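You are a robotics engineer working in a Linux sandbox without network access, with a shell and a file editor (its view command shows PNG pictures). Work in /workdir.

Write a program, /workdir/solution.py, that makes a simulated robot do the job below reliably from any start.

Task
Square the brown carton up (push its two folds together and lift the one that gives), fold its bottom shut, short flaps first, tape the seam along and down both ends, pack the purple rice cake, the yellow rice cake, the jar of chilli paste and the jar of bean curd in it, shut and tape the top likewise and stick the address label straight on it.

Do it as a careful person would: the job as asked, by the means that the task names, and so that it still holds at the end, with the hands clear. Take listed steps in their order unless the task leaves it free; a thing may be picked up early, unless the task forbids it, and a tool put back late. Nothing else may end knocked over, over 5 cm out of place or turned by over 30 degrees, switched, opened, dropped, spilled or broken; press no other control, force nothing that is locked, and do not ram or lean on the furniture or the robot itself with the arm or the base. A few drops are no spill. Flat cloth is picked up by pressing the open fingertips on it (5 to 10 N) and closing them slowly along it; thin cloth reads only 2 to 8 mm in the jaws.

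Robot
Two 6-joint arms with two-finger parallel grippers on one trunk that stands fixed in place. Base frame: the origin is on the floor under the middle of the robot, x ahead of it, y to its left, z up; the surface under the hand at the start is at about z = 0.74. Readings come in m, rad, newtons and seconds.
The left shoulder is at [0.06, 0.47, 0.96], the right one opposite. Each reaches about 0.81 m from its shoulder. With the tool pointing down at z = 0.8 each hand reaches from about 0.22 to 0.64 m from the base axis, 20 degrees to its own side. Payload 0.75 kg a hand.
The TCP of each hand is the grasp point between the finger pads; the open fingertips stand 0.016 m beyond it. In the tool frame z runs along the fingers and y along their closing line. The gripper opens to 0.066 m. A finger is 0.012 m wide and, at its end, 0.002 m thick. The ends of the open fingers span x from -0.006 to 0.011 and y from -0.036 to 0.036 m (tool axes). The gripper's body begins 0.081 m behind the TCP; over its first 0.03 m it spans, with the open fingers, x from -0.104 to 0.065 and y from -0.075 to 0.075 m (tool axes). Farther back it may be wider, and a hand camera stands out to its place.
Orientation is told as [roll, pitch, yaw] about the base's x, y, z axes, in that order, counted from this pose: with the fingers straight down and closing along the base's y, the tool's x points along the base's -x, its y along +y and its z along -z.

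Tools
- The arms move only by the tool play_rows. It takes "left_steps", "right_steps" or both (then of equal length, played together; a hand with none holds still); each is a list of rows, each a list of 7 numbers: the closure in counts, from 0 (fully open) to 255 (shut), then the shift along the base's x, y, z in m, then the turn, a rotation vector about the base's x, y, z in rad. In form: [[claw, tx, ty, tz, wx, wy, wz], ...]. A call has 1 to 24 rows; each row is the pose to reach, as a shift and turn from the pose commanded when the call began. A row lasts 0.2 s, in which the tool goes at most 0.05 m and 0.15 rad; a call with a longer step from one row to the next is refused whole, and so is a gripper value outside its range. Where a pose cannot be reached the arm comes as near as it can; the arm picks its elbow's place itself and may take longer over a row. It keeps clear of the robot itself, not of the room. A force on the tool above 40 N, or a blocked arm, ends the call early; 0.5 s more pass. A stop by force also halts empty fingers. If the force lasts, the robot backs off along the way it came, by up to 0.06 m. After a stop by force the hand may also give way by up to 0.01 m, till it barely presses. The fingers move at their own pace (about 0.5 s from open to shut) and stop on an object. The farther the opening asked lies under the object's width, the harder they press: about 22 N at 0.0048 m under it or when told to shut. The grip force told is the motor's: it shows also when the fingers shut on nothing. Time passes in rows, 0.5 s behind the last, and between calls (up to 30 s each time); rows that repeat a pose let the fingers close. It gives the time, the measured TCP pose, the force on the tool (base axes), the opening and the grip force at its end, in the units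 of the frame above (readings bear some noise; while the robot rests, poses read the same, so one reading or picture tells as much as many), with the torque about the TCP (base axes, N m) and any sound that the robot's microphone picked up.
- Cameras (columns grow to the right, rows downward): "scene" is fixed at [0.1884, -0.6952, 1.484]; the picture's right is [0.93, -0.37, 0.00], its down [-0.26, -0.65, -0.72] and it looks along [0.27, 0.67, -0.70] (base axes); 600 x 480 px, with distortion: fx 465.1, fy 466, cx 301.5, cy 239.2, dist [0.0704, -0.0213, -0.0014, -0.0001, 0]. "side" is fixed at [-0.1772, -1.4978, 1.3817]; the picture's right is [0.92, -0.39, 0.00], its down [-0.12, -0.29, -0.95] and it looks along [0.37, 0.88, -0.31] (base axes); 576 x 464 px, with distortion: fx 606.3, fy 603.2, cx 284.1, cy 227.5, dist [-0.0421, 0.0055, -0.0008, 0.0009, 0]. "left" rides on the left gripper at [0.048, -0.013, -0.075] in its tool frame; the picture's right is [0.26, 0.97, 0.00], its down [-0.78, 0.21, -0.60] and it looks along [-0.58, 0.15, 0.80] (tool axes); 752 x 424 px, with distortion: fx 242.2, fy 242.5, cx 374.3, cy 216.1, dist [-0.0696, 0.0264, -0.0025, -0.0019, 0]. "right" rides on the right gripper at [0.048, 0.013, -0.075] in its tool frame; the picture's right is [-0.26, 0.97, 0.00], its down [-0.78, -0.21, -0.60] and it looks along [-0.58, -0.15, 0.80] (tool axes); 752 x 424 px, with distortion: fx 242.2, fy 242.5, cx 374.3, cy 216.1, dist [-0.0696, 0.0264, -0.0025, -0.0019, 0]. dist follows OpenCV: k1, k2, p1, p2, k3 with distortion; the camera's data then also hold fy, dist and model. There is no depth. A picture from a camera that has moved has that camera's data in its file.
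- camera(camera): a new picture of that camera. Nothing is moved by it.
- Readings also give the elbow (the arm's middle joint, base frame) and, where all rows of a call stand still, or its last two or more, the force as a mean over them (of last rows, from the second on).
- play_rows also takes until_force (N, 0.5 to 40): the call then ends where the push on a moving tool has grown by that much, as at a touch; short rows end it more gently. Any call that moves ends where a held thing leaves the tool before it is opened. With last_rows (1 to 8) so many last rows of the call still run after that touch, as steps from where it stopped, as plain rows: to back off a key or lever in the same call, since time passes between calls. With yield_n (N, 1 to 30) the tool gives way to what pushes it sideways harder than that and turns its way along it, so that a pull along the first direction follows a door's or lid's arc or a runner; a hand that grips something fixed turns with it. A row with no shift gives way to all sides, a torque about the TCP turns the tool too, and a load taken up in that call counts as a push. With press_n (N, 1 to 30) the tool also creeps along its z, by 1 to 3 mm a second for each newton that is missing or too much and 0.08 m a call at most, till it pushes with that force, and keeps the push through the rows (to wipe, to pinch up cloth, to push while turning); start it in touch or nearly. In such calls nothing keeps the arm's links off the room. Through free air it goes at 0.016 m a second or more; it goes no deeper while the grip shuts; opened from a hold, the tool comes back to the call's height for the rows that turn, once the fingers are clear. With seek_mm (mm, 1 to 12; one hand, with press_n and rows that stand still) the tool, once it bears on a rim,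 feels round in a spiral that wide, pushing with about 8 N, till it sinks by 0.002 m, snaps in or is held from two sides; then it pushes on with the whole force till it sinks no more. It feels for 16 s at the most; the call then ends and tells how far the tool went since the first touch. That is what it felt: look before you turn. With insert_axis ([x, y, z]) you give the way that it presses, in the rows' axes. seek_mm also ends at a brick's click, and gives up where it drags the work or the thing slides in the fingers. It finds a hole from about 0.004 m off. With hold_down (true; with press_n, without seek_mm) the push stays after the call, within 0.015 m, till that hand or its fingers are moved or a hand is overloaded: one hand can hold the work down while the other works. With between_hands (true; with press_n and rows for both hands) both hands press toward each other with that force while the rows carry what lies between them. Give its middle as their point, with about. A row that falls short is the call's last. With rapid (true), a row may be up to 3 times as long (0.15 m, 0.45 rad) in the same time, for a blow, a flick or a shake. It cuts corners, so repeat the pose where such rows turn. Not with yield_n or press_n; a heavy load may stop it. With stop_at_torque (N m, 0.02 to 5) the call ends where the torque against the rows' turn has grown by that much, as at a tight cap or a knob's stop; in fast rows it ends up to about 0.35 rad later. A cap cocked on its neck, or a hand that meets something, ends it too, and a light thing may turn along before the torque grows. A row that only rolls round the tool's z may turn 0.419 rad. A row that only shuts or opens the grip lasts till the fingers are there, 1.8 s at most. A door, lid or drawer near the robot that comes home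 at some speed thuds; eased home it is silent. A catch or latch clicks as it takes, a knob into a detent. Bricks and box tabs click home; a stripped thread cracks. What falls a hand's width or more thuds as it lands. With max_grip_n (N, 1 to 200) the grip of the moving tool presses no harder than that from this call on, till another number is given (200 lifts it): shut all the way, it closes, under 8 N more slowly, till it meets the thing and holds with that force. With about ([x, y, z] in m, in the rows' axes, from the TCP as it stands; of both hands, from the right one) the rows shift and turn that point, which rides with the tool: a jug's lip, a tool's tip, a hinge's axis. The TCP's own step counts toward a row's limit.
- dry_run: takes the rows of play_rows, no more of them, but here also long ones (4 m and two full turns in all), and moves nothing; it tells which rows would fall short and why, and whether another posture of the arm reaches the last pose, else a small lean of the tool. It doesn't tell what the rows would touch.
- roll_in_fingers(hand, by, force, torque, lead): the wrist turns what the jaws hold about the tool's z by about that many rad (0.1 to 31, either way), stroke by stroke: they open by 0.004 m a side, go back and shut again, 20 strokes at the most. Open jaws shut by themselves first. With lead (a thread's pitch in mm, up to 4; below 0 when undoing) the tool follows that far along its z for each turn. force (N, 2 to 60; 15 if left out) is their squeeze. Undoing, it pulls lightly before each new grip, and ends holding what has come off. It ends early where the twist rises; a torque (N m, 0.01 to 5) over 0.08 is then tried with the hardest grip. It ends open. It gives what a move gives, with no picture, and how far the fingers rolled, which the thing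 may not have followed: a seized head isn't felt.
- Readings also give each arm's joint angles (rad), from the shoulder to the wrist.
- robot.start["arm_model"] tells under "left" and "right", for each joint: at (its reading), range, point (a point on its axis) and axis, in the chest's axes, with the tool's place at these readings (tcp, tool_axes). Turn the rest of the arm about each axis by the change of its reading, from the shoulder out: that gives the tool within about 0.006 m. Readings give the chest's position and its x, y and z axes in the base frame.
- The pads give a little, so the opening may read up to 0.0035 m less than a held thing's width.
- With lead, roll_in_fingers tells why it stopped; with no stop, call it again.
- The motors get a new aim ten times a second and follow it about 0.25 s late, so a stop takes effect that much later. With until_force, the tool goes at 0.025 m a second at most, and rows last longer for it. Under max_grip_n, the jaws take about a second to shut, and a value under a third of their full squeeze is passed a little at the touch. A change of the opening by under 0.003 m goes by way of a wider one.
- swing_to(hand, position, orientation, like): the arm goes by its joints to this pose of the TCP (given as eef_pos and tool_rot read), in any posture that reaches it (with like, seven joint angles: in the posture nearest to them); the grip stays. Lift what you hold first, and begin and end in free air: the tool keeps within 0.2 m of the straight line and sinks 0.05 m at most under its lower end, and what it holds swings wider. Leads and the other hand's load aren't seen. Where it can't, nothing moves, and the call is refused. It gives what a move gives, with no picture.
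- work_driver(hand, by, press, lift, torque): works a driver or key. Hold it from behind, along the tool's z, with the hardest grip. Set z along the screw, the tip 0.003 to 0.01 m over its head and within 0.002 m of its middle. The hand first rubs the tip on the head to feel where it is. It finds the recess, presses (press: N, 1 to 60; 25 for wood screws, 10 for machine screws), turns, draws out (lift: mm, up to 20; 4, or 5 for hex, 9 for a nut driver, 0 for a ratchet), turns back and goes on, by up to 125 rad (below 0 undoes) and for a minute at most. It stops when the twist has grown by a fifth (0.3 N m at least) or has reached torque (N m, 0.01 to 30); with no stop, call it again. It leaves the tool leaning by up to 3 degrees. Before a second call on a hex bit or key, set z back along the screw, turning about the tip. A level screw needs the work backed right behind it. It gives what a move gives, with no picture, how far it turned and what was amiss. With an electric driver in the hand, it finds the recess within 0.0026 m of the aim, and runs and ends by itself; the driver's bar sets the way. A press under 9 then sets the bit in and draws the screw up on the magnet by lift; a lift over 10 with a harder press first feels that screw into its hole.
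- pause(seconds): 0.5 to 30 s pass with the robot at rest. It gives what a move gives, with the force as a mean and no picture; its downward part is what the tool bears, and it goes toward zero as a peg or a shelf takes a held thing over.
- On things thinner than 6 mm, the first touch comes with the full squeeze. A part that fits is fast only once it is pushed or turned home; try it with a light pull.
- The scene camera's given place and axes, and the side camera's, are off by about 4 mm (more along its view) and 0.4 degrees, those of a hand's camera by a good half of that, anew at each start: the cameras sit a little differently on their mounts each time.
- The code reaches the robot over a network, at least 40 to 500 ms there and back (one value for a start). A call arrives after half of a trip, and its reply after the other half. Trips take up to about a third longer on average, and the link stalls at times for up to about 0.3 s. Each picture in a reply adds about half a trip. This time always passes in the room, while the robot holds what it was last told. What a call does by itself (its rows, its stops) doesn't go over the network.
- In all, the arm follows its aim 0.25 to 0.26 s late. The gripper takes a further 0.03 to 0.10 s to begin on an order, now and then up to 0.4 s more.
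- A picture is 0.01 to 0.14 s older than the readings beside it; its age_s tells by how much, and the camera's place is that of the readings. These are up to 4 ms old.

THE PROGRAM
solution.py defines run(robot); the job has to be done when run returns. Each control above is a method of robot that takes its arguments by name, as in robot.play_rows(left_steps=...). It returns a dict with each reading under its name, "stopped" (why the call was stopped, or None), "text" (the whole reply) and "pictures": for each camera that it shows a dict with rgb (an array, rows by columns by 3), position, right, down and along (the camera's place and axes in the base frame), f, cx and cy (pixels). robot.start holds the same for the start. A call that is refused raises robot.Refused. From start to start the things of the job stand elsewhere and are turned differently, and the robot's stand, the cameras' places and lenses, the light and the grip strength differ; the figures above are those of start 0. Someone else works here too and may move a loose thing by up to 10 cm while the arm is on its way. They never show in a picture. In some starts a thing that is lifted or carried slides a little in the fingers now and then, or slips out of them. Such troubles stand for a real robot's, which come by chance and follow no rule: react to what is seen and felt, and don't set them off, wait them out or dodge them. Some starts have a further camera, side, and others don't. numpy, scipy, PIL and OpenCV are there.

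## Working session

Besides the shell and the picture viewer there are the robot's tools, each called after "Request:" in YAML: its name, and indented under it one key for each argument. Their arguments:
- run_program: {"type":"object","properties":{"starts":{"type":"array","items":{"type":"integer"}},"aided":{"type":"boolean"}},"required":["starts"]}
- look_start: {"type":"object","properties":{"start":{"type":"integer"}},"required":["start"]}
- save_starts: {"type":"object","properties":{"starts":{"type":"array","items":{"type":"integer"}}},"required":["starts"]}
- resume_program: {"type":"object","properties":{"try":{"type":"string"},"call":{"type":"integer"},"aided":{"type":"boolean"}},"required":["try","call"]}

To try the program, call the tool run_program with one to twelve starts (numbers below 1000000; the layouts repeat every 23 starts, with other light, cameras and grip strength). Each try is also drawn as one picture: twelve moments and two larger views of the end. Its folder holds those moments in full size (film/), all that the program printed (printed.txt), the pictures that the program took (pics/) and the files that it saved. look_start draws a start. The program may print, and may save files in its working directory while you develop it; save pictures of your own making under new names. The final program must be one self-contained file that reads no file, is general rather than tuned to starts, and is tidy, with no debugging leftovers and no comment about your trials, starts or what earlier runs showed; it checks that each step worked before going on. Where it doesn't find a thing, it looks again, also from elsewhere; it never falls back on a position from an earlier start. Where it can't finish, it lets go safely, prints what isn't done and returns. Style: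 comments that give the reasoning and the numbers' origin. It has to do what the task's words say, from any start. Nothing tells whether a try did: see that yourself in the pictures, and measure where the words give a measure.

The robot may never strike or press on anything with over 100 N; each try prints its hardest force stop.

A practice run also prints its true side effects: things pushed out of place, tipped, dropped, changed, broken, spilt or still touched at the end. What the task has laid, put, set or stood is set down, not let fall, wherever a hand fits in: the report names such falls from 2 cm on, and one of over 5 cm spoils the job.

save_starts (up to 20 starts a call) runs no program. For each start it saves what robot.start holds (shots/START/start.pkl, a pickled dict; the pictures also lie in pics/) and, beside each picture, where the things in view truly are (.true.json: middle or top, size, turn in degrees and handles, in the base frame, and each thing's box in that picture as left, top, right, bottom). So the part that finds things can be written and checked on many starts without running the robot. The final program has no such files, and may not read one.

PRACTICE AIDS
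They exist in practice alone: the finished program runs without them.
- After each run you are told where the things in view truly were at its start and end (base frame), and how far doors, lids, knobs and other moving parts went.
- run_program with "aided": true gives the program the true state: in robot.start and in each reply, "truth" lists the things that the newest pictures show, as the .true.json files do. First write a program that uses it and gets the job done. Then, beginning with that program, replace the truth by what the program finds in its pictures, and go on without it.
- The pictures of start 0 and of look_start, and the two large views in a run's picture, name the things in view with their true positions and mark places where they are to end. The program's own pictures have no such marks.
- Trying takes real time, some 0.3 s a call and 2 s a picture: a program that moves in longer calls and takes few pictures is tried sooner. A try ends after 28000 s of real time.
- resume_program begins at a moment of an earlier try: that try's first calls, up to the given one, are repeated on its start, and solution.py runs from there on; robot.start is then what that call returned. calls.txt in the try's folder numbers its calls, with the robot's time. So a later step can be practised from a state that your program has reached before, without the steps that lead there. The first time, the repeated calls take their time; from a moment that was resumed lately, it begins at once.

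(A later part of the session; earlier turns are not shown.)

View /workdir/pics/t.png

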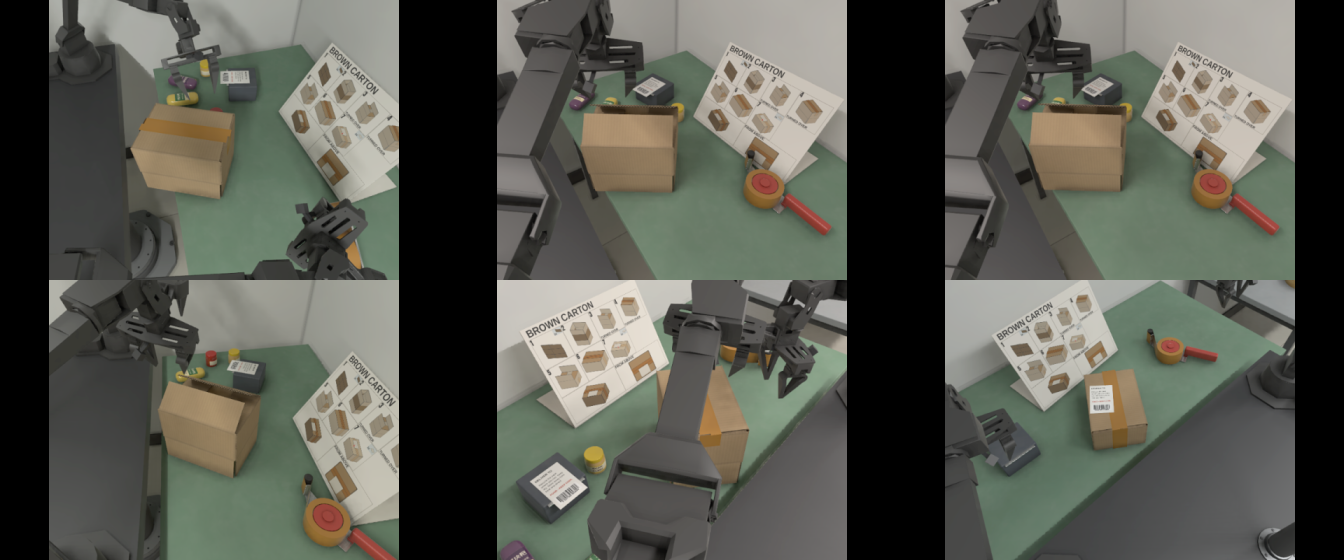

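```bash
cd /workdir; wc -l src/*.py; cat src/core.py
```

```text
   247 src/core.py
   364 src/eyes.py
   251 src/fold.py
   177 src/goods.py
    44 src/job.py
   109 src/label.py
   148 src/motion.py
    50 src/pack.py
   212 src/room.py
   189 src/sight.py
   276 src/square.py
   279 src/tape.py
  2346 total
import copy
import itertools

import cv2
import numpy as np
from scipy.optimize import least_squares
from scipy.spatial import ConvexHull
from scipy.spatial.transform import Rotation

# ---------------------------------------------------------------- geometry

X, Y, Z = np.eye(3)
DOWN = np.diag([-1.0, 1.0, -1.0])       # the tool's axes at roll = pitch = yaw = 0


def vec(*values):
    return np.array(values, float)


def unit(v):
    return np.asarray(v, float) / np.linalg.norm(v)


def cos_sin(degrees):
    return np.cos(np.radians(degrees)), np.sin(np.radians(degrees))


def rot(v):
    return cv2.Rodrigues(np.asarray(v, float))[0]


def turn(axis, degrees):
    return rot(unit(axis) * np.radians(degrees))


def rotvec(R):
    return Rotation.from_matrix(R).as_rotvec()


def slerp(R0, R1, t):
    return rot(rotvec(R1 @ R0.T) * t) @ R0


def heading(v):
    return np.degrees(np.arctan2(v[1], v[0]))


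def wrap(degrees, period=360):
    return (degrees + period / 2) % period - period / 2


def frame(z, x):
    """Tool axes with the fingers along z and the tool's x as near to x as may be."""
    z = unit(z)
    x = unit(x - z * (x @ z))
    return np.column_stack([x, np.cross(z, x), z])


def lean(toward, degrees):
    """The direction that is tilted from straight down toward a level direction."""
    c, s = cos_sin(degrees)
    return toward * s - Z * c


class Failed(Exception):
    """A step did not work."""


class Slipped(Failed):
    """What a hand held has left it."""


# ---------------------------------------------------------------- the arms

# Link lengths and joint ranges as robot.start["arm_model"] gives them, without its idle third joint.
UPPER_ARM, FOREARM, HAND = vec(0.05955, 0, 0.3), 0.3, 0.1998
JOINT_LOW = vec(-3.054, -1.815, 0.035, -3.054, -1.833, -3.054)
JOINT_HIGH = vec(3.054, 1.222, 3.107, 3.054, 2.199, 3.054)
# Each joint is a spring (N m/rad) with a dead band from friction (rad), and sags under the weight
# (N) of the hand, the forearm and the upper arm: fitted to the joint readings under known loads.
STIFFNESS = vec(78, 265, 227, 55, 95, 20)
DEAD_BAND = vec(0.0038, 0.0105, 0.0095, 0.0035, 0.0033, 0.005)
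LINK_WEIGHTS = vec(2.2, 8.0, 13.0)
REACH = 0.592                           # from the shoulder to the wrist, with the elbow still bent
LOWEST_ELBOW = vec(0.301, 0.054)        # out and up from the shoulder, with its pitch just short of the stop
FINGERTIP = vec(0, 0, 0.016)            # tool frame
TOE, HEEL = FINGERTIP - X * 0.006, FINGERTIP + X * 0.006        # its two corners
FULL_OPENING = 0.066


class Way:
    """Where a hand is to be: the tool point `point` at `at`, pushing with the force `push`."""

    def __init__(self, at, R, point=(0, 0, 0), push=(0, 0, 0), gap=None):
        self.R, self.point, self.push, self.gap = R, vec(*point), vec(*push), gap
        self.p = at - R @ self.point

    @property
    def at(self):
        return self.p + self.R @ self.point

    def moved(self, by=0, push=None, gap=None):
        return Way(self.at + by, self.R, self.point, self.push if push is None else push, gap)

    def toward(self, other, t):
        """The way point at the fraction t; the tool turns about the other's tool point."""
        start = self.p + self.R @ other.point
        return Way(start + (other.at - start) * t, slerp(self.R, other.R, t), other.point,
                   self.push + (other.push - self.push) * t, other.gap)


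def listed(paths):
    """{arm: way point}, {arm: [way points]} or [{arm: way point}, ...] as {arm: [way points]}."""
    if isinstance(paths, list):
        return {arm: [ways[arm] for ways in paths] for arm in paths[0]}
    return {arm: [path] if isinstance(path, Way) else path for arm, path in paths.items()}


class Arm:
    """One arm's readings, its kinematics and what it must be told to stand at a way point."""

    def __init__(self, name, start):
        self.name = name
        self.side = 1.0 if name == "left" else -1.0
        self.shoulder = vec(0.06, 0.47 * self.side, 0.96)
        self.empty()
        self.bias = np.zeros(6)                 # what the spring model misses, learnt on the way
        self.twist = 0.0                        # degrees by which the hand is found to be turned about the vertical
        self.read(start)
        self.gap = FULL_OPENING
        self.rebase()
        # At rest the arm already hangs below its command by the sag.
        self.command = self.fk(self.q + self.sag(self.q, self.goal))[:2]
        self.slack, self.adrift = np.zeros(6), False

    def carry(self, thing, weight, centre, points):
        """Take note of a load: its weight, its centre and the points that span it, in the tool frame."""
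        self.held, self.load, self.carried = thing, (weight, centre), np.column_stack([points, np.zeros(len(points))])

    def empty(self):
        self.carry(None, 0.0, np.zeros(3), np.zeros((0, 3)))

    def read(self, reply):
        self.p = vec(*reply[self.name + "_eef_pos"])
        self.R = Rotation.from_euler("xyz", reply[self.name + "_tool_rot"]).as_matrix() @ DOWN
        self.force = vec(*reply[self.name + "_wrist_force"])
        self.torque = vec(*reply[self.name + "_wrist_torque"])
        self.width = reply[self.name + "_grip_width"]
        joints = np.delete(reply[self.name + "_joint angles"], 2)
        self.q = self.nearest(self.p, self.R, joints, margin=-0.1)
        if self.q is None or np.abs(self.q - joints).max() > 0.05:
            self.q = joints

    def rebase(self):
        """After a stop the command lies near the measured pose; the next free move tells how near."""
        self.command, self.adrift = (self.p, self.R), True
        self.goal, self.q_goal = Way(self.p, self.R), self.q
        self.slack = np.clip(-self.sag(self.q, self.goal), -DEAD_BAND, DEAD_BAND)

    def point(self, local):
        return self.p + self.R @ local

    def behind(self):
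        """By how much the hand has stayed behind its way point."""
        return self.goal.at - self.point(self.goal.point)

    def fk(self, q):
        """TCP, tool axes, the joints' places and the joints' axes."""
        s = -self.side
        R0 = rot(Z * s * q[0])
        R1 = R0 @ rot(Y * q[1])
        R2 = R1 @ rot(Y * q[2])
        R3 = R2 @ rot(Z * s * q[3])
        R = R3 @ rot(Y * q[4]) @ rot(Z * s * q[5])
        elbow = self.shoulder + R1 @ UPPER_ARM
        wrist = elbow + R2[:, 2] * FOREARM
        places = np.array([self.shoulder, self.shoulder, elbow, wrist, wrist, wrist])
        axes = np.array([Z * s, R0[:, 1], R0[:, 1], R2[:, 2] * s, R3[:, 1], R[:, 2] * s])
        return wrist + R[:, 2] * HAND, R, places, axes

    def ik(self, p, R, margin=0.0):
        """The postures (elbow up, wrist bent either way) that reach the pose."""
        s = -self.side
        w = p - R[:, 2] * HAND - self.shoulder
        upper, offset = np.linalg.norm(UPPER_ARM), np.arctan2(UPPER_ARM[0], UPPER_ARM[2])
        c = (w @ w - upper ** 2 - FOREARM ** 2) / (2 * upper * FOREARM)
        if abs(c) > 1:
            return []
        bend, swing = np.arccos(c), np.arctan2(w[1], w[0])
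        q1 = np.arctan2(np.hypot(w[0], w[1]), w[2]) - offset - np.arctan2(
            FOREARM * np.sin(bend), upper + FOREARM * c)
        M = (rot(Z * swing) @ rot(Y * (q1 + bend + offset))).T @ R
        postures = [vec(s * swing, q1, bend + offset, s * np.arctan2(k * M[1, 2], k * M[0, 2]),
                        k * np.arccos(np.clip(M[2, 2], -1, 1)), s * np.arctan2(k * M[2, 1], -k * M[2, 0]))
                    for k in (1, -1)]
        # A change of the pose moves the shoulder's pitch about a third as much as the other joints.
        margin = margin * vec(1, 0.35, 1, 1, 1, 1)
        return [q for q in postures if np.all(q > JOINT_LOW + margin) and np.all(q < JOINT_HIGH - margin)]

    def nearest(self, p, R, like, margin=0.0):
        return min(self.ik(p, R, margin), key=lambda q: np.abs(q - like).sum(), default=None)

    def posture(self, way, margin=0.0):
        """The posture with the wrist bent forward, which leaves its joints the most room."""
        for q in self.ik(way.p, way.R, margin):
            if q[4] > 1.5 * margin:
                return q
        raise Failed("the %s hand cannot reach %s" % (self.name, np.round(way.p, 3)))

    def eased(self, way):
        """The way point with the hand leant toward the shoulder, by up to 20 degrees, if the arm is too short."""
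        axis, R = np.cross(way.p - way.R[:, 2] * HAND - way.at, self.shoulder - way.at), way.R
        for degrees in np.arange(0.5, 20.1, 0.5):
            wrist = way.at - R @ (way.point + Z * HAND) - self.shoulder
            from_elbow = vec(np.hypot(*wrist[:2]), wrist[2]) - LOWEST_ELBOW
            if np.linalg.norm(wrist) < REACH and (min(from_elbow[0], -from_elbow[1]) < 0 or np.linalg.norm(from_elbow) < FOREARM):
                break
            R = turn(axis, degrees) @ way.R
        return Way(way.at, R, way.point, way.push, way.gap)

    def sag(self, q, way):
        """How far the joints give under the arm's weight, the load and the push."""
        p, R, places, axes = self.fk(q)

        def torques(force, at):
            return np.einsum("ij,ij->i", np.cross(axes, at - places), force[None])

        hand, fore, upper = LINK_WEIGHTS
        moment = torques(Z * hand, p) + torques(way.push, p + R @ way.point)
        moment += torques(Z * self.load[0], p + R @ self.load[1])
        moment[:3] += torques(Z * (fore - hand), places[3])[:3]
        moment[:2] += torques(Z * (upper - fore), places[2])[:2]
        return moment / STIFFNESS

    def plan(self, ways):
        """For each way point its posture, the friction's state and the pose to command."""
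        q, slack, plan = self.q_goal, self.slack, []
        for way in map(self.eased, ways):
            new = self.nearest(way.p, way.R, q)
            # Near a straight wrist joints 4 and 6 may swing against each other; elsewhere a jump
            # means that a joint has run out of its range.
            if new is None or np.abs(new - q).max() > (0.7 if abs(q[4]) > 0.3 else 2.0):
                raise Failed("the %s hand cannot reach %s" % (self.name, np.round(way.p, 3)))
            slack = np.clip(slack + 4 * (new - q), -DEAD_BAND, DEAD_BAND)
            q = new
            plan.append((way, q, slack, self.fk(q + slack + self.bias + self.sag(q, way))[:2]))
        return plan
```

```bash
cd /workdir; cat src/motion.py
```

```text
from room import *

# ---------------------------------------------------------------- moving

class Robot:
    """Moves both arms through way points, with the joints' give and friction allowed for."""

    def __init__(self, robot):
        self.robot, self.room = robot, Room()
        self.left, self.right = Arm("left", robot.start), Arm("right", robot.start)
        self.arms = (self.left, self.right)

    def read(self, reply):
        for arm in self.arms:
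            arm.read(reply)

    def note(self, thing, place):
        """Take note of where a thing now is; None if it has left the table."""
        thing.place = place
        if place:
            self.room.put(thing.name, thing.shape(place))
        else:
            self.room.drop(thing.name)

    def move(self, paths, step=0.03, swing=0.1, hold=0, **options):
        """Play the paths, at most `step` m and `swing` rad a row.

        Returns False where the robot stopped the move."""
        paths = listed(paths)
        ways = {arm: [arm.goal] for arm in paths}
        for targets in zip(*paths.values()):
            pairs = [(ways[arm][-1], target) for arm, target in zip(paths, targets)]
            count = int(np.ceil(max(max(np.linalg.norm(b.p - a.p) / step, np.linalg.norm(rotvec(b.R @ a.R.T)) / swing,
                                        np.linalg.norm(b.push - a.push) / 5, 1) for a, b in pairs)))
            for arm, (a, b) in zip(paths, pairs):
                ways[arm] += [a.toward(b, k / count) for k in range(1, count + 1)]
        plans = {arm: arm.plan(ways[arm][1:] + ways[arm][-1:] * hold) for arm in paths}
        rows = self.split_long_rows(plans)
        calls = -(-len(rows) // 24)
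        for part in np.array_split(np.arange(len(rows)), calls):
            steps = {arm.name + "_steps": [] for arm in paths}
            for k in part:
                for arm, (way, _, _, (p, R)) in zip(paths, rows[k]):
                    arm.gap = arm.gap if way.gap is None else way.gap
                    steps[arm.name + "_steps"].append([float(value) for value in (
                        255 * (1 - arm.gap / FULL_OPENING), *(p - arm.command[0]), *rotvec(R @ arm.command[1].T))])
            reply = self.robot.play_rows(**steps, **options)
            self.read(reply)
            for arm, row in zip(paths, rows[part[-1]]):
                arm.goal, arm.q_goal, arm.slack, arm.command = row
            if reply["stopped"]:
                for arm in self.arms:
                    arm.rebase()
            for arm in self.arms:
                # Everything that is carried is at least 0.02 m thick.
                if arm.held and arm.width < 0.008:
                    self.note(arm.held, Place(*arm.point(arm.load[1])[:2], arm.held.place.yaw))
                    arm.held.fall()
                    arm.empty()
                    raise Slipped("the %s hand lost what it held" % arm.name)
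            if reply["stopped"]:
                return False
        return True

    @staticmethod
    def split_long_rows(plans):
        """Rows for all arms, with further ones put in where the commands lie too far apart."""
        rows, before = [], [arm.command for arm in plans]
        for row in zip(*plans.values()):
            count = int(np.ceil(max(max(np.linalg.norm(p - p0) / 0.048, np.linalg.norm(rotvec(R @ R0.T)) / 0.145, 1)
                                    for (p0, R0), (_, _, _, (p, R)) in zip(before, row))))
            for t in np.arange(1, count + 1) / count:
                rows.append([(*state, (p0 + (p - p0) * t, slerp(R0, R, t)))
                             for (p0, R0), (*state, (p, R)) in zip(before, row)])
            before = [entry[3] for entry in row]
        return rows

    def go(self, paths, within=None, **options):
        """A move through free air; with `within` (m) it is corrected until it is that near."""
        paths = listed(paths)
        if not self.move(paths, **options):
            raise Failed("a hand met something on its way")
        for arm in paths:
            if arm.adrift:
                p, R = arm.command
                arm.command, arm.adrift = (p + arm.p - arm.goal.p, arm.R @ arm.goal.R.T @ R), False
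                self.move({arm: arm.goal})
        for _ in range(3 if within else 0):
            off = [arm for arm in paths if np.linalg.norm(arm.behind()) > within]
            if not off:
                break
            for arm in off:
                if np.linalg.norm(arm.p - arm.goal.p) > 0.016:
                    raise Failed("the %s hand is held up on its way" % arm.name)
                error = arm.q_goal - arm.q
                if abs(arm.q[4]) < 0.3:
                    error[[3, 5]] = 0
                # A joint that stopped short needs a longer lead; one that overshot leads the other way.
                short = error * arm.slack > 0
                arm.bias = np.clip(arm.bias + error * np.where(short, 1.0, 0.5), -0.02, 0.02)
                arm.q_goal = arm.q_goal - error
            self.move({arm: arm.goal for arm in off})

    def grip(self, arm, gap, **options):
        self.move({arm: arm.goal.moved(gap=gap)}, hold=2, **options)

    def travel(self, ways, pace=1.0):
        """A wide move, {arm: way point}, by the joints and over whatever stands in between."""
        for arm in self.arms:
            if arm not in ways:
                self.room.put("other arm", arm_shape(arm))
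        routes = {arm: self.room.route(arm, way) for arm, way in ways.items()}
        self.room.drop("other arm")
        paths = {arm: [] for arm in ways}
        for leg in range(3):
            count = int(np.ceil(max(np.abs(q[leg + 1] - q[leg]).max() for q in routes.values()) / 0.2))
            for arm, q in routes.items():
                paths[arm] += [Way(*arm.fk(between)[:2]) for between in np.linspace(q[leg], q[leg + 1], count + 1)[1:]]
                arm.bias = np.zeros(6)
        self.go({arm: paths[arm][:-1] + [way] for arm, way in ways.items()}, step=0.045 * pace, swing=0.14 * pace)

    def bear(self, ways, reach):
        """Press on surfaces whose places are known only within `reach`, with the way points' pushes.

        A soft arm comes to rest on the surface whatever it was told, so its way point is moved to
        there until the two agree. Returns, for each arm, how far along its push the way point went."""
        shifts = dict.fromkeys(ways, 0.0)
        for _ in range(6):
            self.move({arm: way.moved(unit(way.push) * shifts[arm]) for arm, way in ways.items()}, step=0.006)
            ahead = {arm: -arm.behind() @ unit(way.push) for arm, way in ways.items()}
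            shifts = {arm: shifts[arm] + ahead[arm] for arm in ways}
            if max(map(abs, shifts.values())) > reach:
                break
            if max(map(abs, ahead.values())) < 0.003:
                return shifts
        raise Failed("a hand finds nothing to bear on")

    def withdraw(self):
        """Both hands stop pushing and come back along their fingers and up; empty ones open a little first."""
        def back(arm, distance, up):
            return Way(arm.p - arm.R[:, 2] * distance + Z * up, arm.R, gap=None if arm.held else max(arm.gap, 0.03))

        for arm in self.arms:
            for paths in ([back(arm, 0, 0)] * 3, [back(arm, 0.03, 0.01), back(arm, 0.05, 0.06)]):
                try:
                    self.move({arm: paths}, step=0.015)
                except Failed:
                    break
```

```bash
cd /workdir; cat src/tape.py
```

```text
from pack import *

# ---------------------------------------------------------------- taping

# The fingers take the gun's handle here, leaning toward the roller; once lifted it droops between the
# pads until the handle's end rests against the hand.
GRIP_ON_GUN, PICK_LEANS, HELD_LEAN = vec(-0.05, HANDLE[1], 0), (34, 42), 54


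def way_up_from(w, place):
    """Way points from the grasp on the lying gun upward, 0.02 m apart.

    The hand leans further as it rises, which keeps its wrist bent and the drooping gun level.
    The forearm cannot quite make half a turn, so the hand may have to stand a little askew."""
    first = np.interp(place.centre[0], [0.43, 0.52], PICK_LEANS)
    for askew in (0, 3, -3, 6, -6, 9, -9, 12, -12, 15, -15):
        ways = [Way(place.at(GRIP_ON_GUN[0] + 4 * up ** 2, GRIP_ON_GUN[1], GUN_HEIGHT + up),
                    turn(Z, askew) @ place.axes @ frame(lean(X, first + 200 * up), X)) for up in np.arange(6) * 0.02]
        try:
            if np.abs(np.diff([w.right.posture(way, 0.13) for way in ways], axis=0)).max() < 0.5:
                return ways
        except Failed:
            continue
    raise Failed("the gun lies out of reach")


def hanging(w):
    """The gun with its nose down in front of the shoulder: on the way through here it never lies on its back."""
    return {w.right: Way(*w.right.fk(np.radians([5, 15, 65, 35, 75, -35]))[:2])}


def take_gun(w):
    gun, right = w.gun, w.right
    for _ in range(6):
        planned = gun.place
        ways = way_up_from(w, planned)
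        w.travel({right: ways[4].moved(gap=0.06)})
        if not w.find(gun, [w.view("right", right)], 0.15, right):
            w.find_again(gun, right)
        if not gun.place.near(planned, 0.015, 6):
            continue
        w.go({right: way_up_from(w, gun.place)[2].moved(Z * 0.01)}, within=0.002)
        if not w.find(gun, [w.view("right", right)], 0.03, right):
            continue
        ways = way_up_from(w, gun.place)
        w.go({right: ways[2]}, within=0.002)
        if w.move({right: ways[1]}, step=0.01) and right.behind()[2] > -0.008 and w.move({right: ways[0]}, step=0.01):
            w.move({right: ways[0].moved(gap=0.0)}, hold=4, max_grip_n=10)
            if 0.017 < right.width < 0.027:
                # It goes back to where it was first taken from, as this hand's readings tell that.
                w.plan.gun = w.plan.gun or gun.place
                in_hand = frame(lean(X, HELD_LEAN), X)
                points = np.vstack([part[::5] for part in GUN[1:]])
                right.carry(gun, 4.5, (vec(0.035, -0.01, 0) - GRIP_ON_GUN) @ in_hand, (points - GRIP_ON_GUN) @ in_hand)
                w.room.drop(gun.name)
                w.go({right: ways[1:4]}, step=0.012)
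                w.grip(right, 0.0, max_grip_n=200)
                w.go({right: ways[4:]}, step=0.015)
                w.travel(hanging(w), pace=0.7)
                return
            w.grip(right, 0.06)
        w.go({right: ways[2:]})
    raise Failed("the gun could not be gripped")


def put_gun_back(w):
    """Its drooping nose meets the table first, which turns it level again."""
    right, ways = w.right, way_up_from(w, w.plan.gun)
    w.travel(hanging(w), pace=0.7)
    w.travel({right: ways[-1]}, pace=0.7)
    w.move({right: ways[::-1]}, step=0.01)
    right.empty()
    w.grip(right, 0.06)
    w.note(w.gun, w.plan.gun)
    w.go({right: ways[1:5]})


class Stroke:
    """The gun's way along the seam toward the robot, told as that of its roller.

    x counts from the carton's middle along the stroke, z from its top; `lean` is how far the handle leads."""

    def __init__(self, carton):
        self.carton, self.aside, self.yaw = carton, 0.0, 0.0
        self.in_hand = frame(lean(X, HELD_LEAN), X)
        self.roller = (ROLLER - GRIP_ON_GUN) @ self.in_hand

    def way(self, x, z, lean, push=0.0, down=0.0):
        c, s = cos_sin(lean)
        u = self.carton.place.u
        nose, blade = u * s - Z * c, Z * s + u * c
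        # It stands a little askew, so that each push keeps its handle against the hand; the other way it would pivot between the pads.
        R = turn(Z, self.yaw) @ turn(u, 1.5) @ np.column_stack([nose, blade, np.cross(nose, blade)]) @ self.in_hand
        force = -u * push - Z * down
        # The pads give, so the gun turns back under the push, by a radian for 18 N m.
        axle = self.in_hand[2]
        give = axle * (np.cross(self.roller, -force @ R) @ axle) / 18
        # The wrist gives too, by some 0.005 m to the right.
        return Way(self.carton.at(-x, 0.005 + self.aside, z), R, rot(give) @ self.roller, force)

    def align(self, w, rolling=False):
        """Measure where the roller truly is against the carton; returns by how much it was off.

        While it rolls on the top, its height is known."""
        right, views, behind = w.right, w.look(w.left), (GREEN, LIGHT, CREAM)
        roller, axes, seam = right.point(right.goal.point), right.R @ self.in_hand.T, self.carton.place.axes
        if rolling:
            roller[2] = self.carton.at(z=ROLLER_RADIUS + 0.001)[2]

        def gun(_, *error):
            return [roller + seam @ error[:3] + (points - ROLLER) @ (rot(seam @ error[3:]) @ axes).T for points in GUN[:4]]

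        error = w.fit_on_carton(views, gun, (0.015, 0.02, 0.002 if rolling else 0.015) + (0.06,) * 3,
                                lambda parts, box: outlines_of(views, parts, (RED, ORANGE), box, behind=behind, slack=0.04), behind, views[1:])
        if error is None:
            raise Failed("the gun does not show")
        shift = error[:3] * (1, 1, not rolling)
        self.roller = self.roller + seam @ shift @ right.R
        self.in_hand = self.in_hand @ rot(-error[3] * seam[:, 0] @ right.R)
        return np.linalg.norm(shift * (0.5, 1, 1))


def gap_between_flaps(view, carton):
    """How far to the side the gap between the raised long flaps lies; 0 if it does not show.

    Their cut edges show the corrugation, so they are two lines of high contrast some 0.035 m apart."""
    best = (0.05, 0.0)
    for slant in np.linspace(-0.09, 0.09, 13):
        lines, _ = contrast_along(view, carton.place, carton.rim + FLAP * cos_sin(np.mean(carton.long))[0], 0.06, slant)
        for width in range(24, 50):
            pairs = np.minimum(lines[:-width], lines[width:])
            best = max(best, (pairs.max(), (pairs.argmax() + width / 2) * 0.001 - 0.06))
    return best[1]


def draw_tape(w):
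    """One strip up the far wall, along the seam and down the near wall, while the left hand holds the carton.

    The tape sticks where the roller bears with some 4 N within 0.015 m of the seam; the joints' friction takes a part of
    each push. On the walls no camera sees the roller, so it goes over them more than once, a little to either side."""
    carton, (left, right) = w.carton, w.arms
    stroke = Stroke(carton)
    way, u, v = stroke.way, carton.place.u, carton.place.v
    wall, top = LENGTH / 2 + BOARD / 2 + ROLLER_RADIUS, ROLLER_RADIUS + 0.002

    def on_both_flaps(aside, height):
        return Way(carton.at(-0.08, aside, height + 0.003), frame(lean(u, 42), -Z), HEEL, gap=FULL_OPENING)

    def behind_the_gun(aside, height):
        return Way(carton.at(0.02, aside, height + 0.003), frame(lean(unit(u * 0.6 - v), 38), Z), TOE, gap=FULL_OPENING)

    def holding(brace=0.0):
        """The left hand's push, with a part against that of the roller."""
        return u * brace - Z * 13

    def hold(way):
        """The last step goes down, so that the joints' friction adds to the push."""
        w.bear({left: way.moved(push=-Z * 9)}, 0.025)
        w.move({left: left.goal.moved(-Z * 0.002, push=holding())})

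    def roll_on_wall(x, heights, lean, push):
        """Bear on an end wall at the first height and roll through the others. Returns where the wall is."""
        x += np.sign(push) * w.bear({right: way(x, heights[0], lean, push)}, 0.045)[right]
        w.move({right: [way(x, z, lean, push) for z in heights[1:]]}, step=0.005)
        return x

    def lay_far_wall():
        """The gun leans far back, so that its plate clears the rim even where it gives in the fingers."""
        stroke.yaw = -5
        for stroke.aside, push, back, heights in ((-0.006, 8, -24, (-0.048, -0.003)), (0.006, 10, -28, (-0.024, -0.05, -0.003))):
            w.go({right: [way(-wall - 0.028, 0.035, -5), way(-wall - 0.028, -0.01, -10), way(-wall - 0.022, heights[0], back)]}, within=0.003)
            w.move({left: left.goal.moved(push=holding(push / 2))})
            far = roll_on_wall(-wall, heights, back, push)
            w.move({right: way(far, 0.018, -20, 6)}, step=0.007)
            w.move({right: way(far, 0.04, -10), left: left.goal.moved(push=holding())}, step=0.01)
        stroke.aside = stroke.yaw = 0.0

    def lay_top():
        """The gun stays upright over its roller, so that the push does not twist it in the fingers.

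        The roller goes out to both edges from within, where it cannot catch on the rim."""
        for _ in range(3):
            w.go({right: way(-0.085, 0.035, 12)})
            level = top - w.bear({right: way(-0.085, top, 12, 0, 11)}, 0.03)[right]
            off = stroke.align(w, rolling=True)
            w.go({right: right.goal.moved(Z * 0.012, push=Z * 0)})
            if off < 0.008:
                break
        w.go({right: way(-0.09, level + 0.01, 12)})
        w.move({right: [way(-0.09, level, 12, 0, 11), way(-0.128, level, 12, 0, 11), way(-0.128, level + 0.015, 12), way(-0.095, level + 0.01, 12)]}, step=0.008)
        w.move({right: [way(-0.095, level, 12, 0, 11), way(-0.065, level, 14, 1, 11)]}, step=0.008)
        w.go({left: [on_both_flaps(0, 0.03), on_both_flaps(0.15, 0.05)]})
        w.move({right: way(0.075, level, 18, 1, 11)}, step=0.01)
        w.travel({left: behind_the_gun(0.105, 0.05)})
        w.go({left: behind_the_gun(0.055, 0.02)})
        hold(behind_the_gun(0.055, 0))
        w.move({right: [way(0.124, level, 20, 1, 11), way(0.115, level + 0.018, 22)]}, step=0.008)

    def lay_near_wall():
        """The handle leads as far as the arms' plate allows, so that the roll clears the rim; tipping the
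        gun back onto its blade cuts the tape. The left fingers hold in line with the push.

        Under the push the roller lies up to 0.025 m lower than it reads, so it rolls up until it is surely past the rim."""
        stroke.yaw = 5
        steep = next((angle for angle in (64, 61, 58, 55) if w.room.room_for(right, [way(wall, -0.05, angle).moved(gap=0.022)], ["carton"]) > 0), 52)
        w.go({right: way(0.085, top + 0.025, steep)})
        rim = -w.bear({right: way(0.085, top, steep, 0, 6)}, 0.035)[right]
        w.move({right: [way(x, rim + z, steep) for x, z in ((0.085, top + 0.012), (wall + 0.022, top + 0.006), (wall + 0.022, -0.015))]}, step=0.012)
        w.go({left: [behind_the_gun(0.055, 0.02), behind_the_gun(0, 0.02)]})
        hold(behind_the_gun(0, 0))
        w.move({left: left.goal.moved(push=holding(-3))})
        near = wall
        for stroke.aside in (0.005, -0.008):
            w.move({right: way(near + 0.018, rim - 0.015, steep)}, step=0.012)
            near = roll_on_wall(near, rim + vec(-0.015, -0.048, 0.024), steep, -7)
            w.move({right: way(near + 0.018, rim + 0.025, steep)}, step=0.007)
        stroke.aside = 0.0
        w.move({right: way(near + 0.018, rim - 0.015, steep)}, step=0.012)
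        w.move({right: [way(near, rim + z, steep, -8) for z in (-0.015, -0.05)]}, step=0.006)
        w.move({right: way(near, rim - 0.048, 31, -7)}, step=0.01)
        w.move({right: [way(near + 0.015, rim - 0.045, 30), way(near + 0.025, 0.05, 30)]}, step=0.01)

    # A finger has to land on each flap; the carton then centres itself under them.
    w.travel({left: on_both_flaps(0, 0.09)})
    aside = gap_between_flaps(w.view("left", left), carton) if max(carton.long) < 70 else 0.0
    w.go({left: on_both_flaps(aside, 0.062)}, within=0.002)
    w.move({left: on_both_flaps(aside, 0.03).moved(push=-Z * 5)}, step=0.01)
    hold(on_both_flaps(aside, 0))
    w.expect(long=(90, 90))
    w.travel({right: way(-wall - 0.03, 0.035, 8)}, pace=0.7)
    for _ in range(3):
        w.go({right: way(-wall - 0.03, 0.035, 8)}, within=0.003)
        if stroke.align(w) < 0.012:
            break
    lay_far_wall()
    lay_top()
    lay_near_wall()
    w.go({right: way(0.1, 0.1, 25).moved(-v * 0.15), left: behind_the_gun(0.055, 0.08)})


def bare_spots(w):
    """The places (u, z) on the seam and down both ends where the pictures show card instead of tape."""
    carton = w.carton
    u, v = carton.place.u, carton.place.v
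    views = w.stand_back(carton.at())
    w.see_carton(views, long=((90, 90), (52, 52)))
    if min(carton.long) < 70:
        raise Failed("the tape does not hold the flaps down")
    w.travel({w.left: w.gaze(w.left, carton.at(-LENGTH / 2), u - v * 0.6, 25, 0.17),
              w.right: w.gaze(w.right, carton.at(LENGTH / 2), v - u * 0.75, 30, 0.16)})
    views += w.look(*w.arms)[1:]
    views = [Fit(carton.shape, carton.values, (0.001, 0.001) + (0.3,) * 6,
                 outlines_of([view], carton.shape(*carton.values), (BROWN, ORANGE), gun_shape(w.gun.place))).corrected(view)
             for view in views]
    spots = [(x, BOARD / 2, Z) for x in np.arange(-0.11, 0.111, 0.02)]
    spots += [(end * (LENGTH + BOARD) / 2, z, u * end) for end in (-1, 1) for z in (-0.012, -0.03, -0.046)]
    bare = []
    for x, z, normal in spots:
        # Tape is redder and less blue than the card on either side of it, where it does not glare.
        points, votes = vec(*[carton.at(x, y, z) for y in (-0.055, -0.045, 0.045, 0.055, -0.012, -0.007, 0.007, 0.012)]), 0.0
        for view in views:
            toward = view.position - points[-1]
            card = view.sample(view.shows(BROWN, ORANGE), points, False)
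            if unit(toward) @ normal > 0.25 and card[:4].sum() >= 2 and card[4:].sum() >= 3:
                warmth = view.sample(view.shade, points) @ vec(1, -1)
                more = np.median(warmth[4:][card[4:]]) - np.median(warmth[:4][card[:4]])
                votes += (1.5 if more > 0.15 else -1 if abs(more) < 0.07 else 0) * (unit(toward) @ normal) / np.linalg.norm(toward)
        if votes < 0:
            bare.append((x, z))
    return bare


def tape_shut(w):
    check_long_flaps(w)
    take_gun(w)
    draw_tape(w)
    put_gun_back(w)
    if bare_spots(w):
        raise Failed("the tape leaves a part of the seam bare")
```

```bash
cd /workdir; cat src/room.py
```

```text
from sight import *

# Sizes in m, from the things' outlines in the pictures.
TABLE = 0.74
LENGTH, WIDTH, HEIGHT, FLAP, BOARD = 0.24, 0.17, 0.111, 0.086, 0.0035
FLAT = vec(LENGTH + WIDTH + 0.003, HEIGHT + 2 * FLAP, 0.01)
UPSIDE_DOWN, UPRIGHT = HEIGHT + FLAP, HEIGHT + BOARD      # the height of the rim above the table
JAR_RADIUS, JAR_HEIGHT = 0.026, 0.058
CAKE = vec(0.123, 0.05, 0.036)
LABEL, FEEDER = vec(0.114, 0.076, 0.001), vec(0.12, 0.112, 0.075)
# The gun's frame: x from the handle to the roller, y toward the blade, z up as it lies; the origin is
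# in the middle of its outline, GUN_HEIGHT over the table.
GUN_HEIGHT = 0.029
HANDLE, ROLL, ROLLER, ROLLER_RADIUS = vec(-0.087, -0.0175, 0), vec(0.036, 0.0075, 0), vec(0.1415, -0.0505, 0), 0.012


class Place:
    """A spot on the table with axes: u along the thing, v across it to the left."""

    def __init__(self, x, y, yaw):
        self.values, self.yaw = vec(x, y, yaw), yaw
        self.centre, self.axes = vec(x, y, TABLE), turn(Z, yaw)
        self.u, self.v = self.axes.T[:2]

    def at(self, u=0.0, v=0.0, z=0.0):
        return self.centre + self.axes @ vec(u, v, z)

    def local(self, points):
        return (points - self.centre) @ self.axes

    def moved(self, u=0.0, v=0.0, yaw=0.0):
        return Place(*self.at(u, v)[:2], self.yaw + yaw)

    def toward(self, other, t):
        return Place(*self.values + (other.values - self.values) * t)

    def near(self, other, distance, degrees):
        return np.linalg.norm(self.centre - other.centre) < distance and abs(wrap(self.yaw - other.yaw, 180)) < degrees

    def box(self, size, u=0.0, v=0.0, z=0.0):
        """A box that stands at the height z."""
        return box(self.at(u, v, z + size[2] / 2), self.axes, size)


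def flat_shape(place):
    return [place.box(FLAT, z=0.004)]


def tube_shape(place, angle):
    """The carton on its side, its walls raised to the angle; the place is the middle of the lower wall."""
    c, s = cos_sin(angle)
    return [vec(*[place.at(u + top * c, v, top * s + z) for u in (-LENGTH / 2 - 0.002, LENGTH / 2 + 0.002)
                  for v in (-FLAT[1] / 2, FLAT[1] / 2) for top, z in ((0, 0), (WIDTH, BOARD))])]


def carton_shape(place, rim, short=(), long=()):
    """The carton with the angles of its upper flaps (0 up, 90 shut), first the one at -u or -v."""
    parts = [place.box((LENGTH + BOARD, WIDTH + BOARD, rim))]
    for inward, half, size, hinge, angles in ((place.u, LENGTH / 2, WIDTH - 0.006, rim - 0.004, short),
                                              (place.v, WIDTH / 2, LENGTH - 0.002, rim, long)):
        for inward, angle in zip((inward, -inward), angles):
            along = -lean(-inward, angle)
            parts.append(box(place.at(z=hinge) - inward * half + along * FLAP / 2, frame(along, inward), (BOARD, size, FLAP)))
    return parts


def on_end_shape(place):
    """The carton on one of its ends, with its open top toward +u."""
    return [place.box((UPSIDE_DOWN, WIDTH + BOARD, LENGTH + BOARD))]


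def jar_shape(place):
    return [drum(place.centre, place.axes, ((0, 0.022), (0.005, JAR_RADIUS), (0.04, JAR_RADIUS), (JAR_HEIGHT, 0.025)))]


def lying_jar_shape(place):
    """A jar on its side, with its axis along u."""
    return [drum(place.at(z=JAR_RADIUS), np.roll(place.axes, -1, axis=1), [(end * JAR_HEIGHT / 2, JAR_RADIUS - 0.001) for end in (-1, 1)])]


def cake_shape(place):
    """A pillow: rounded across, and thinner toward its ends."""
    c, s = cos_sin(np.arange(0, 360, 30))
    c, s = np.sign(c) * np.abs(c) ** 0.7, np.sign(s) * np.abs(s) ** 0.7
    rings = [np.column_stack([0 * c + end * u, c * across, s * up]) for end in (-1, 1)
             for u, across, up in ((0.55, 1, 1), (0.85, 0.85, 0.7), (1, 0.45, 0.2))]
    return [place.at(z=CAKE[2] / 2) + np.vstack(rings) * CAKE / 2 @ place.axes.T]


def gun_parts():
    """Handle, roll, the tape from the roll round the roller, its tail, and the plate, in the gun's frame."""
    roll, roller = (drum(centre, np.eye(3), ((-0.024, radius), (0.024, radius)))
                    for centre, radius in ((ROLL, 0.055), (ROLLER, ROLLER_RADIUS)))
    web, tail = (np.vstack([roller, vec([x, y, -0.024], [x, y, 0.024])]) for x, y in ((0.08, 0.04), (0.131, -0.028)))
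    plate = vec(*[(x, y, z) for x, y in ((-0.03, -0.03), (-0.03, 0.012), (0.15, -0.06), (0.135, -0.025))
                  for z in (-GUN_HEIGHT, -0.026)])
    return [box(HANDLE, np.eye(3), (0.133, 0.02, 0.031)), roll, web, tail, plate]


GUN = gun_parts()


def gun_shape(place):
    return [place.at(z=GUN_HEIGHT) + points @ place.axes.T for points in GUN]


def label_shape(place):
    return [place.box(LABEL, z=FEEDER[2] - LABEL[2] / 2)]


def feeder_shape(place):
    """The feeder with its label, whose middle is the place and whose free end points along -u."""
    return [place.box(FEEDER, u=0.026), *label_shape(place)]


def leaflet_shape(place):
    """The stand behind the middle of its foot: 0.41 m wide, 0.3 m long and leaning back by 30 degrees."""
    return [vec(*[place.at(u, v, z) for u, z in ((0, 0), (0.15, 0.26), (0.17, 0)) for v in (-0.205, 0.205)])]


def separation(first, second):
    """How far apart two lists of convex parts are, at the least."""
    def beyond(part, points):
        faces = ConvexHull(part).equations
        return (points @ faces[:, :3].T + faces[:, 3]).min(axis=0).max()
    return min(max(beyond(a, b), beyond(b, a)) for a in first for b in second)


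# Balls (x, y, z, radius) in the tool frame that cover the hand: its rail, its two cameras and its body.
HAND_BALLS = vec([0, -0.06, -0.1, 0.019], [0, 0.06, -0.1, 0.019], [0, -0.028, -0.105, 0.028], [0, 0.028, -0.105, 0.028],
                 [-0.087, 0, -0.116, 0.027], [-0.05, 0, -0.12, 0.02], [0.052, 0, -0.077, 0.022],
                 [0, 0, -0.14, 0.036], [0, 0, -0.2, 0.036])
# The same for a finger; its y counts from the pad.
FINGER_BALLS = vec([0.002, 0.002, 0.011, 0.006], [0, 0.005, -0.012, 0.009], [0, 0.008, -0.038, 0.015], [0, 0.01, -0.065, 0.02])
SLAB = box(vec(0, 0, 0.8575), np.eye(3), (0.41, 1.3, 0.055))      # the plate that carries both arms


def arm_shape(arm):
    """Boxes round the fingers, the hand and the forearm."""
    p, R, places, _ = arm.fk(arm.q)
    elbow, wrist = places[2:4]
    return [box(p - R[:, 2] * 0.03, R, (0.03, 0.09, 0.09)), box(p + R @ vec(-0.02, 0, -0.145), R, (0.17, 0.15, 0.13)),
            box((elbow + wrist) / 2, frame(wrist - elbow, X + Z), (0.06, 0.06, FOREARM + 0.06))]


class Room:
    """What the arms have to keep clear of: convex parts by name."""

    def __init__(self):
        self.faces = {}
        self.put("slab", [SLAB])

    def plus(self, name, parts):
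        """A copy of the room with one thing more, or in another place."""
        room = copy.copy(self)
        room.faces = dict(self.faces)
        room.put(name, parts)
        return room

    def put(self, name, parts):
        self.faces[name] = [ConvexHull(points).equations for points in parts]

    def drop(self, name):
        self.faces.pop(name, None)

    def distances(self, points, but=()):
        """For each thing, how far each point is from it at the least."""
        return np.array([np.min([(points @ faces[:, :3].T + faces[:, 3]).max(axis=1) for faces in parts], axis=0)
                         for name, parts in self.faces.items() if name not in but])

    def clearances(self, arm, q, gap=None, but=(), loaded=True):
        """For each thing and the table, its least distance from the forearm, the hand or what it carries."""
        p, R, places, _ = arm.fk(q)
        finger = FINGER_BALLS + vec(0, (arm.gap if gap is None else gap) / 2, 0, 0)
        balls = np.vstack([HAND_BALLS, finger, finger * vec(1, -1, 1, 1), arm.carried[:None if loaded else 0]])
        points = np.vstack([p + balls[:, :3] @ R.T, np.linspace(places[3], places[2], 6)[1:]])
        distances = np.vstack([self.distances(points, but), points[:, 2] - TABLE + 0.02])
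        return (distances - np.append(balls[:, 3], [0.032] * 5)).min(axis=1)

    def room_for(self, arm, ways, but=()):
        """The empty hand's least clearance at these way points; -1 if one is out of easy reach."""
        try:
            return min(self.clearances(arm, arm.posture(way, 0.12), way.gap, but, False).min() for way in ways)
        except Failed:
            return -1.0

    def route(self, arm, way, margin=0.03):
        """Postures from the arm's present one to the way point: up, across and down as far as needed."""
        start, end = arm.q_goal, arm.posture(arm.eased(way))

        def lifted(q, height):
            p, R, places, _ = arm.fk(q)
            wrist = places[3] + Z * height - arm.shoulder
            room = np.sqrt(max(0.585 ** 2 - wrist[2] ** 2, 0)) / np.hypot(*wrist[:2])
            return arm.nearest(p + Z * height - wrist * vec(1, 1, 0) * max(1 - room, 0), R, q) if height else q

        def shortfall(a, b, *ends):
            """By how much the leg comes nearer to any thing than the margin, or than its fixed ends are to that thing."""
            least = np.min([self.clearances(arm, q) for q in np.linspace(a, b, int(np.abs(b - a).max() / 0.06) + 2)], axis=0)
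            wanted = np.min([0 * least + margin] + [self.clearances(arm, q) - 0.003 for q in ends], axis=0)
            return max((wanted - least).max(), 0)

        heights = (0, 0.04, 0.08, 0.13, 0.19, 0.26)
        ups, downs = ([(h, top, shortfall(q, top, q)) for h in heights for top in [lifted(q, h)] if top is not None]
                      for q in (start, end))
        best = (np.inf, None)
        for (h0, q0, miss0), (h1, q1, miss1) in sorted(itertools.product(ups, downs), key=lambda pair: pair[0][0] + pair[1][0]):
            if miss0 + miss1 < best[0]:
                miss = miss0 + miss1 + shortfall(q0, q1, *[q for h, q in ((h0, q0), (h1, q1)) if not h])
                best = min(best, (miss + 0.002 * (h0 + h1) * (miss > 0), [start, q0, q1, end]), key=lambda entry: entry[0])
        self.miss = best[0]  # dev
        return best[1]
```

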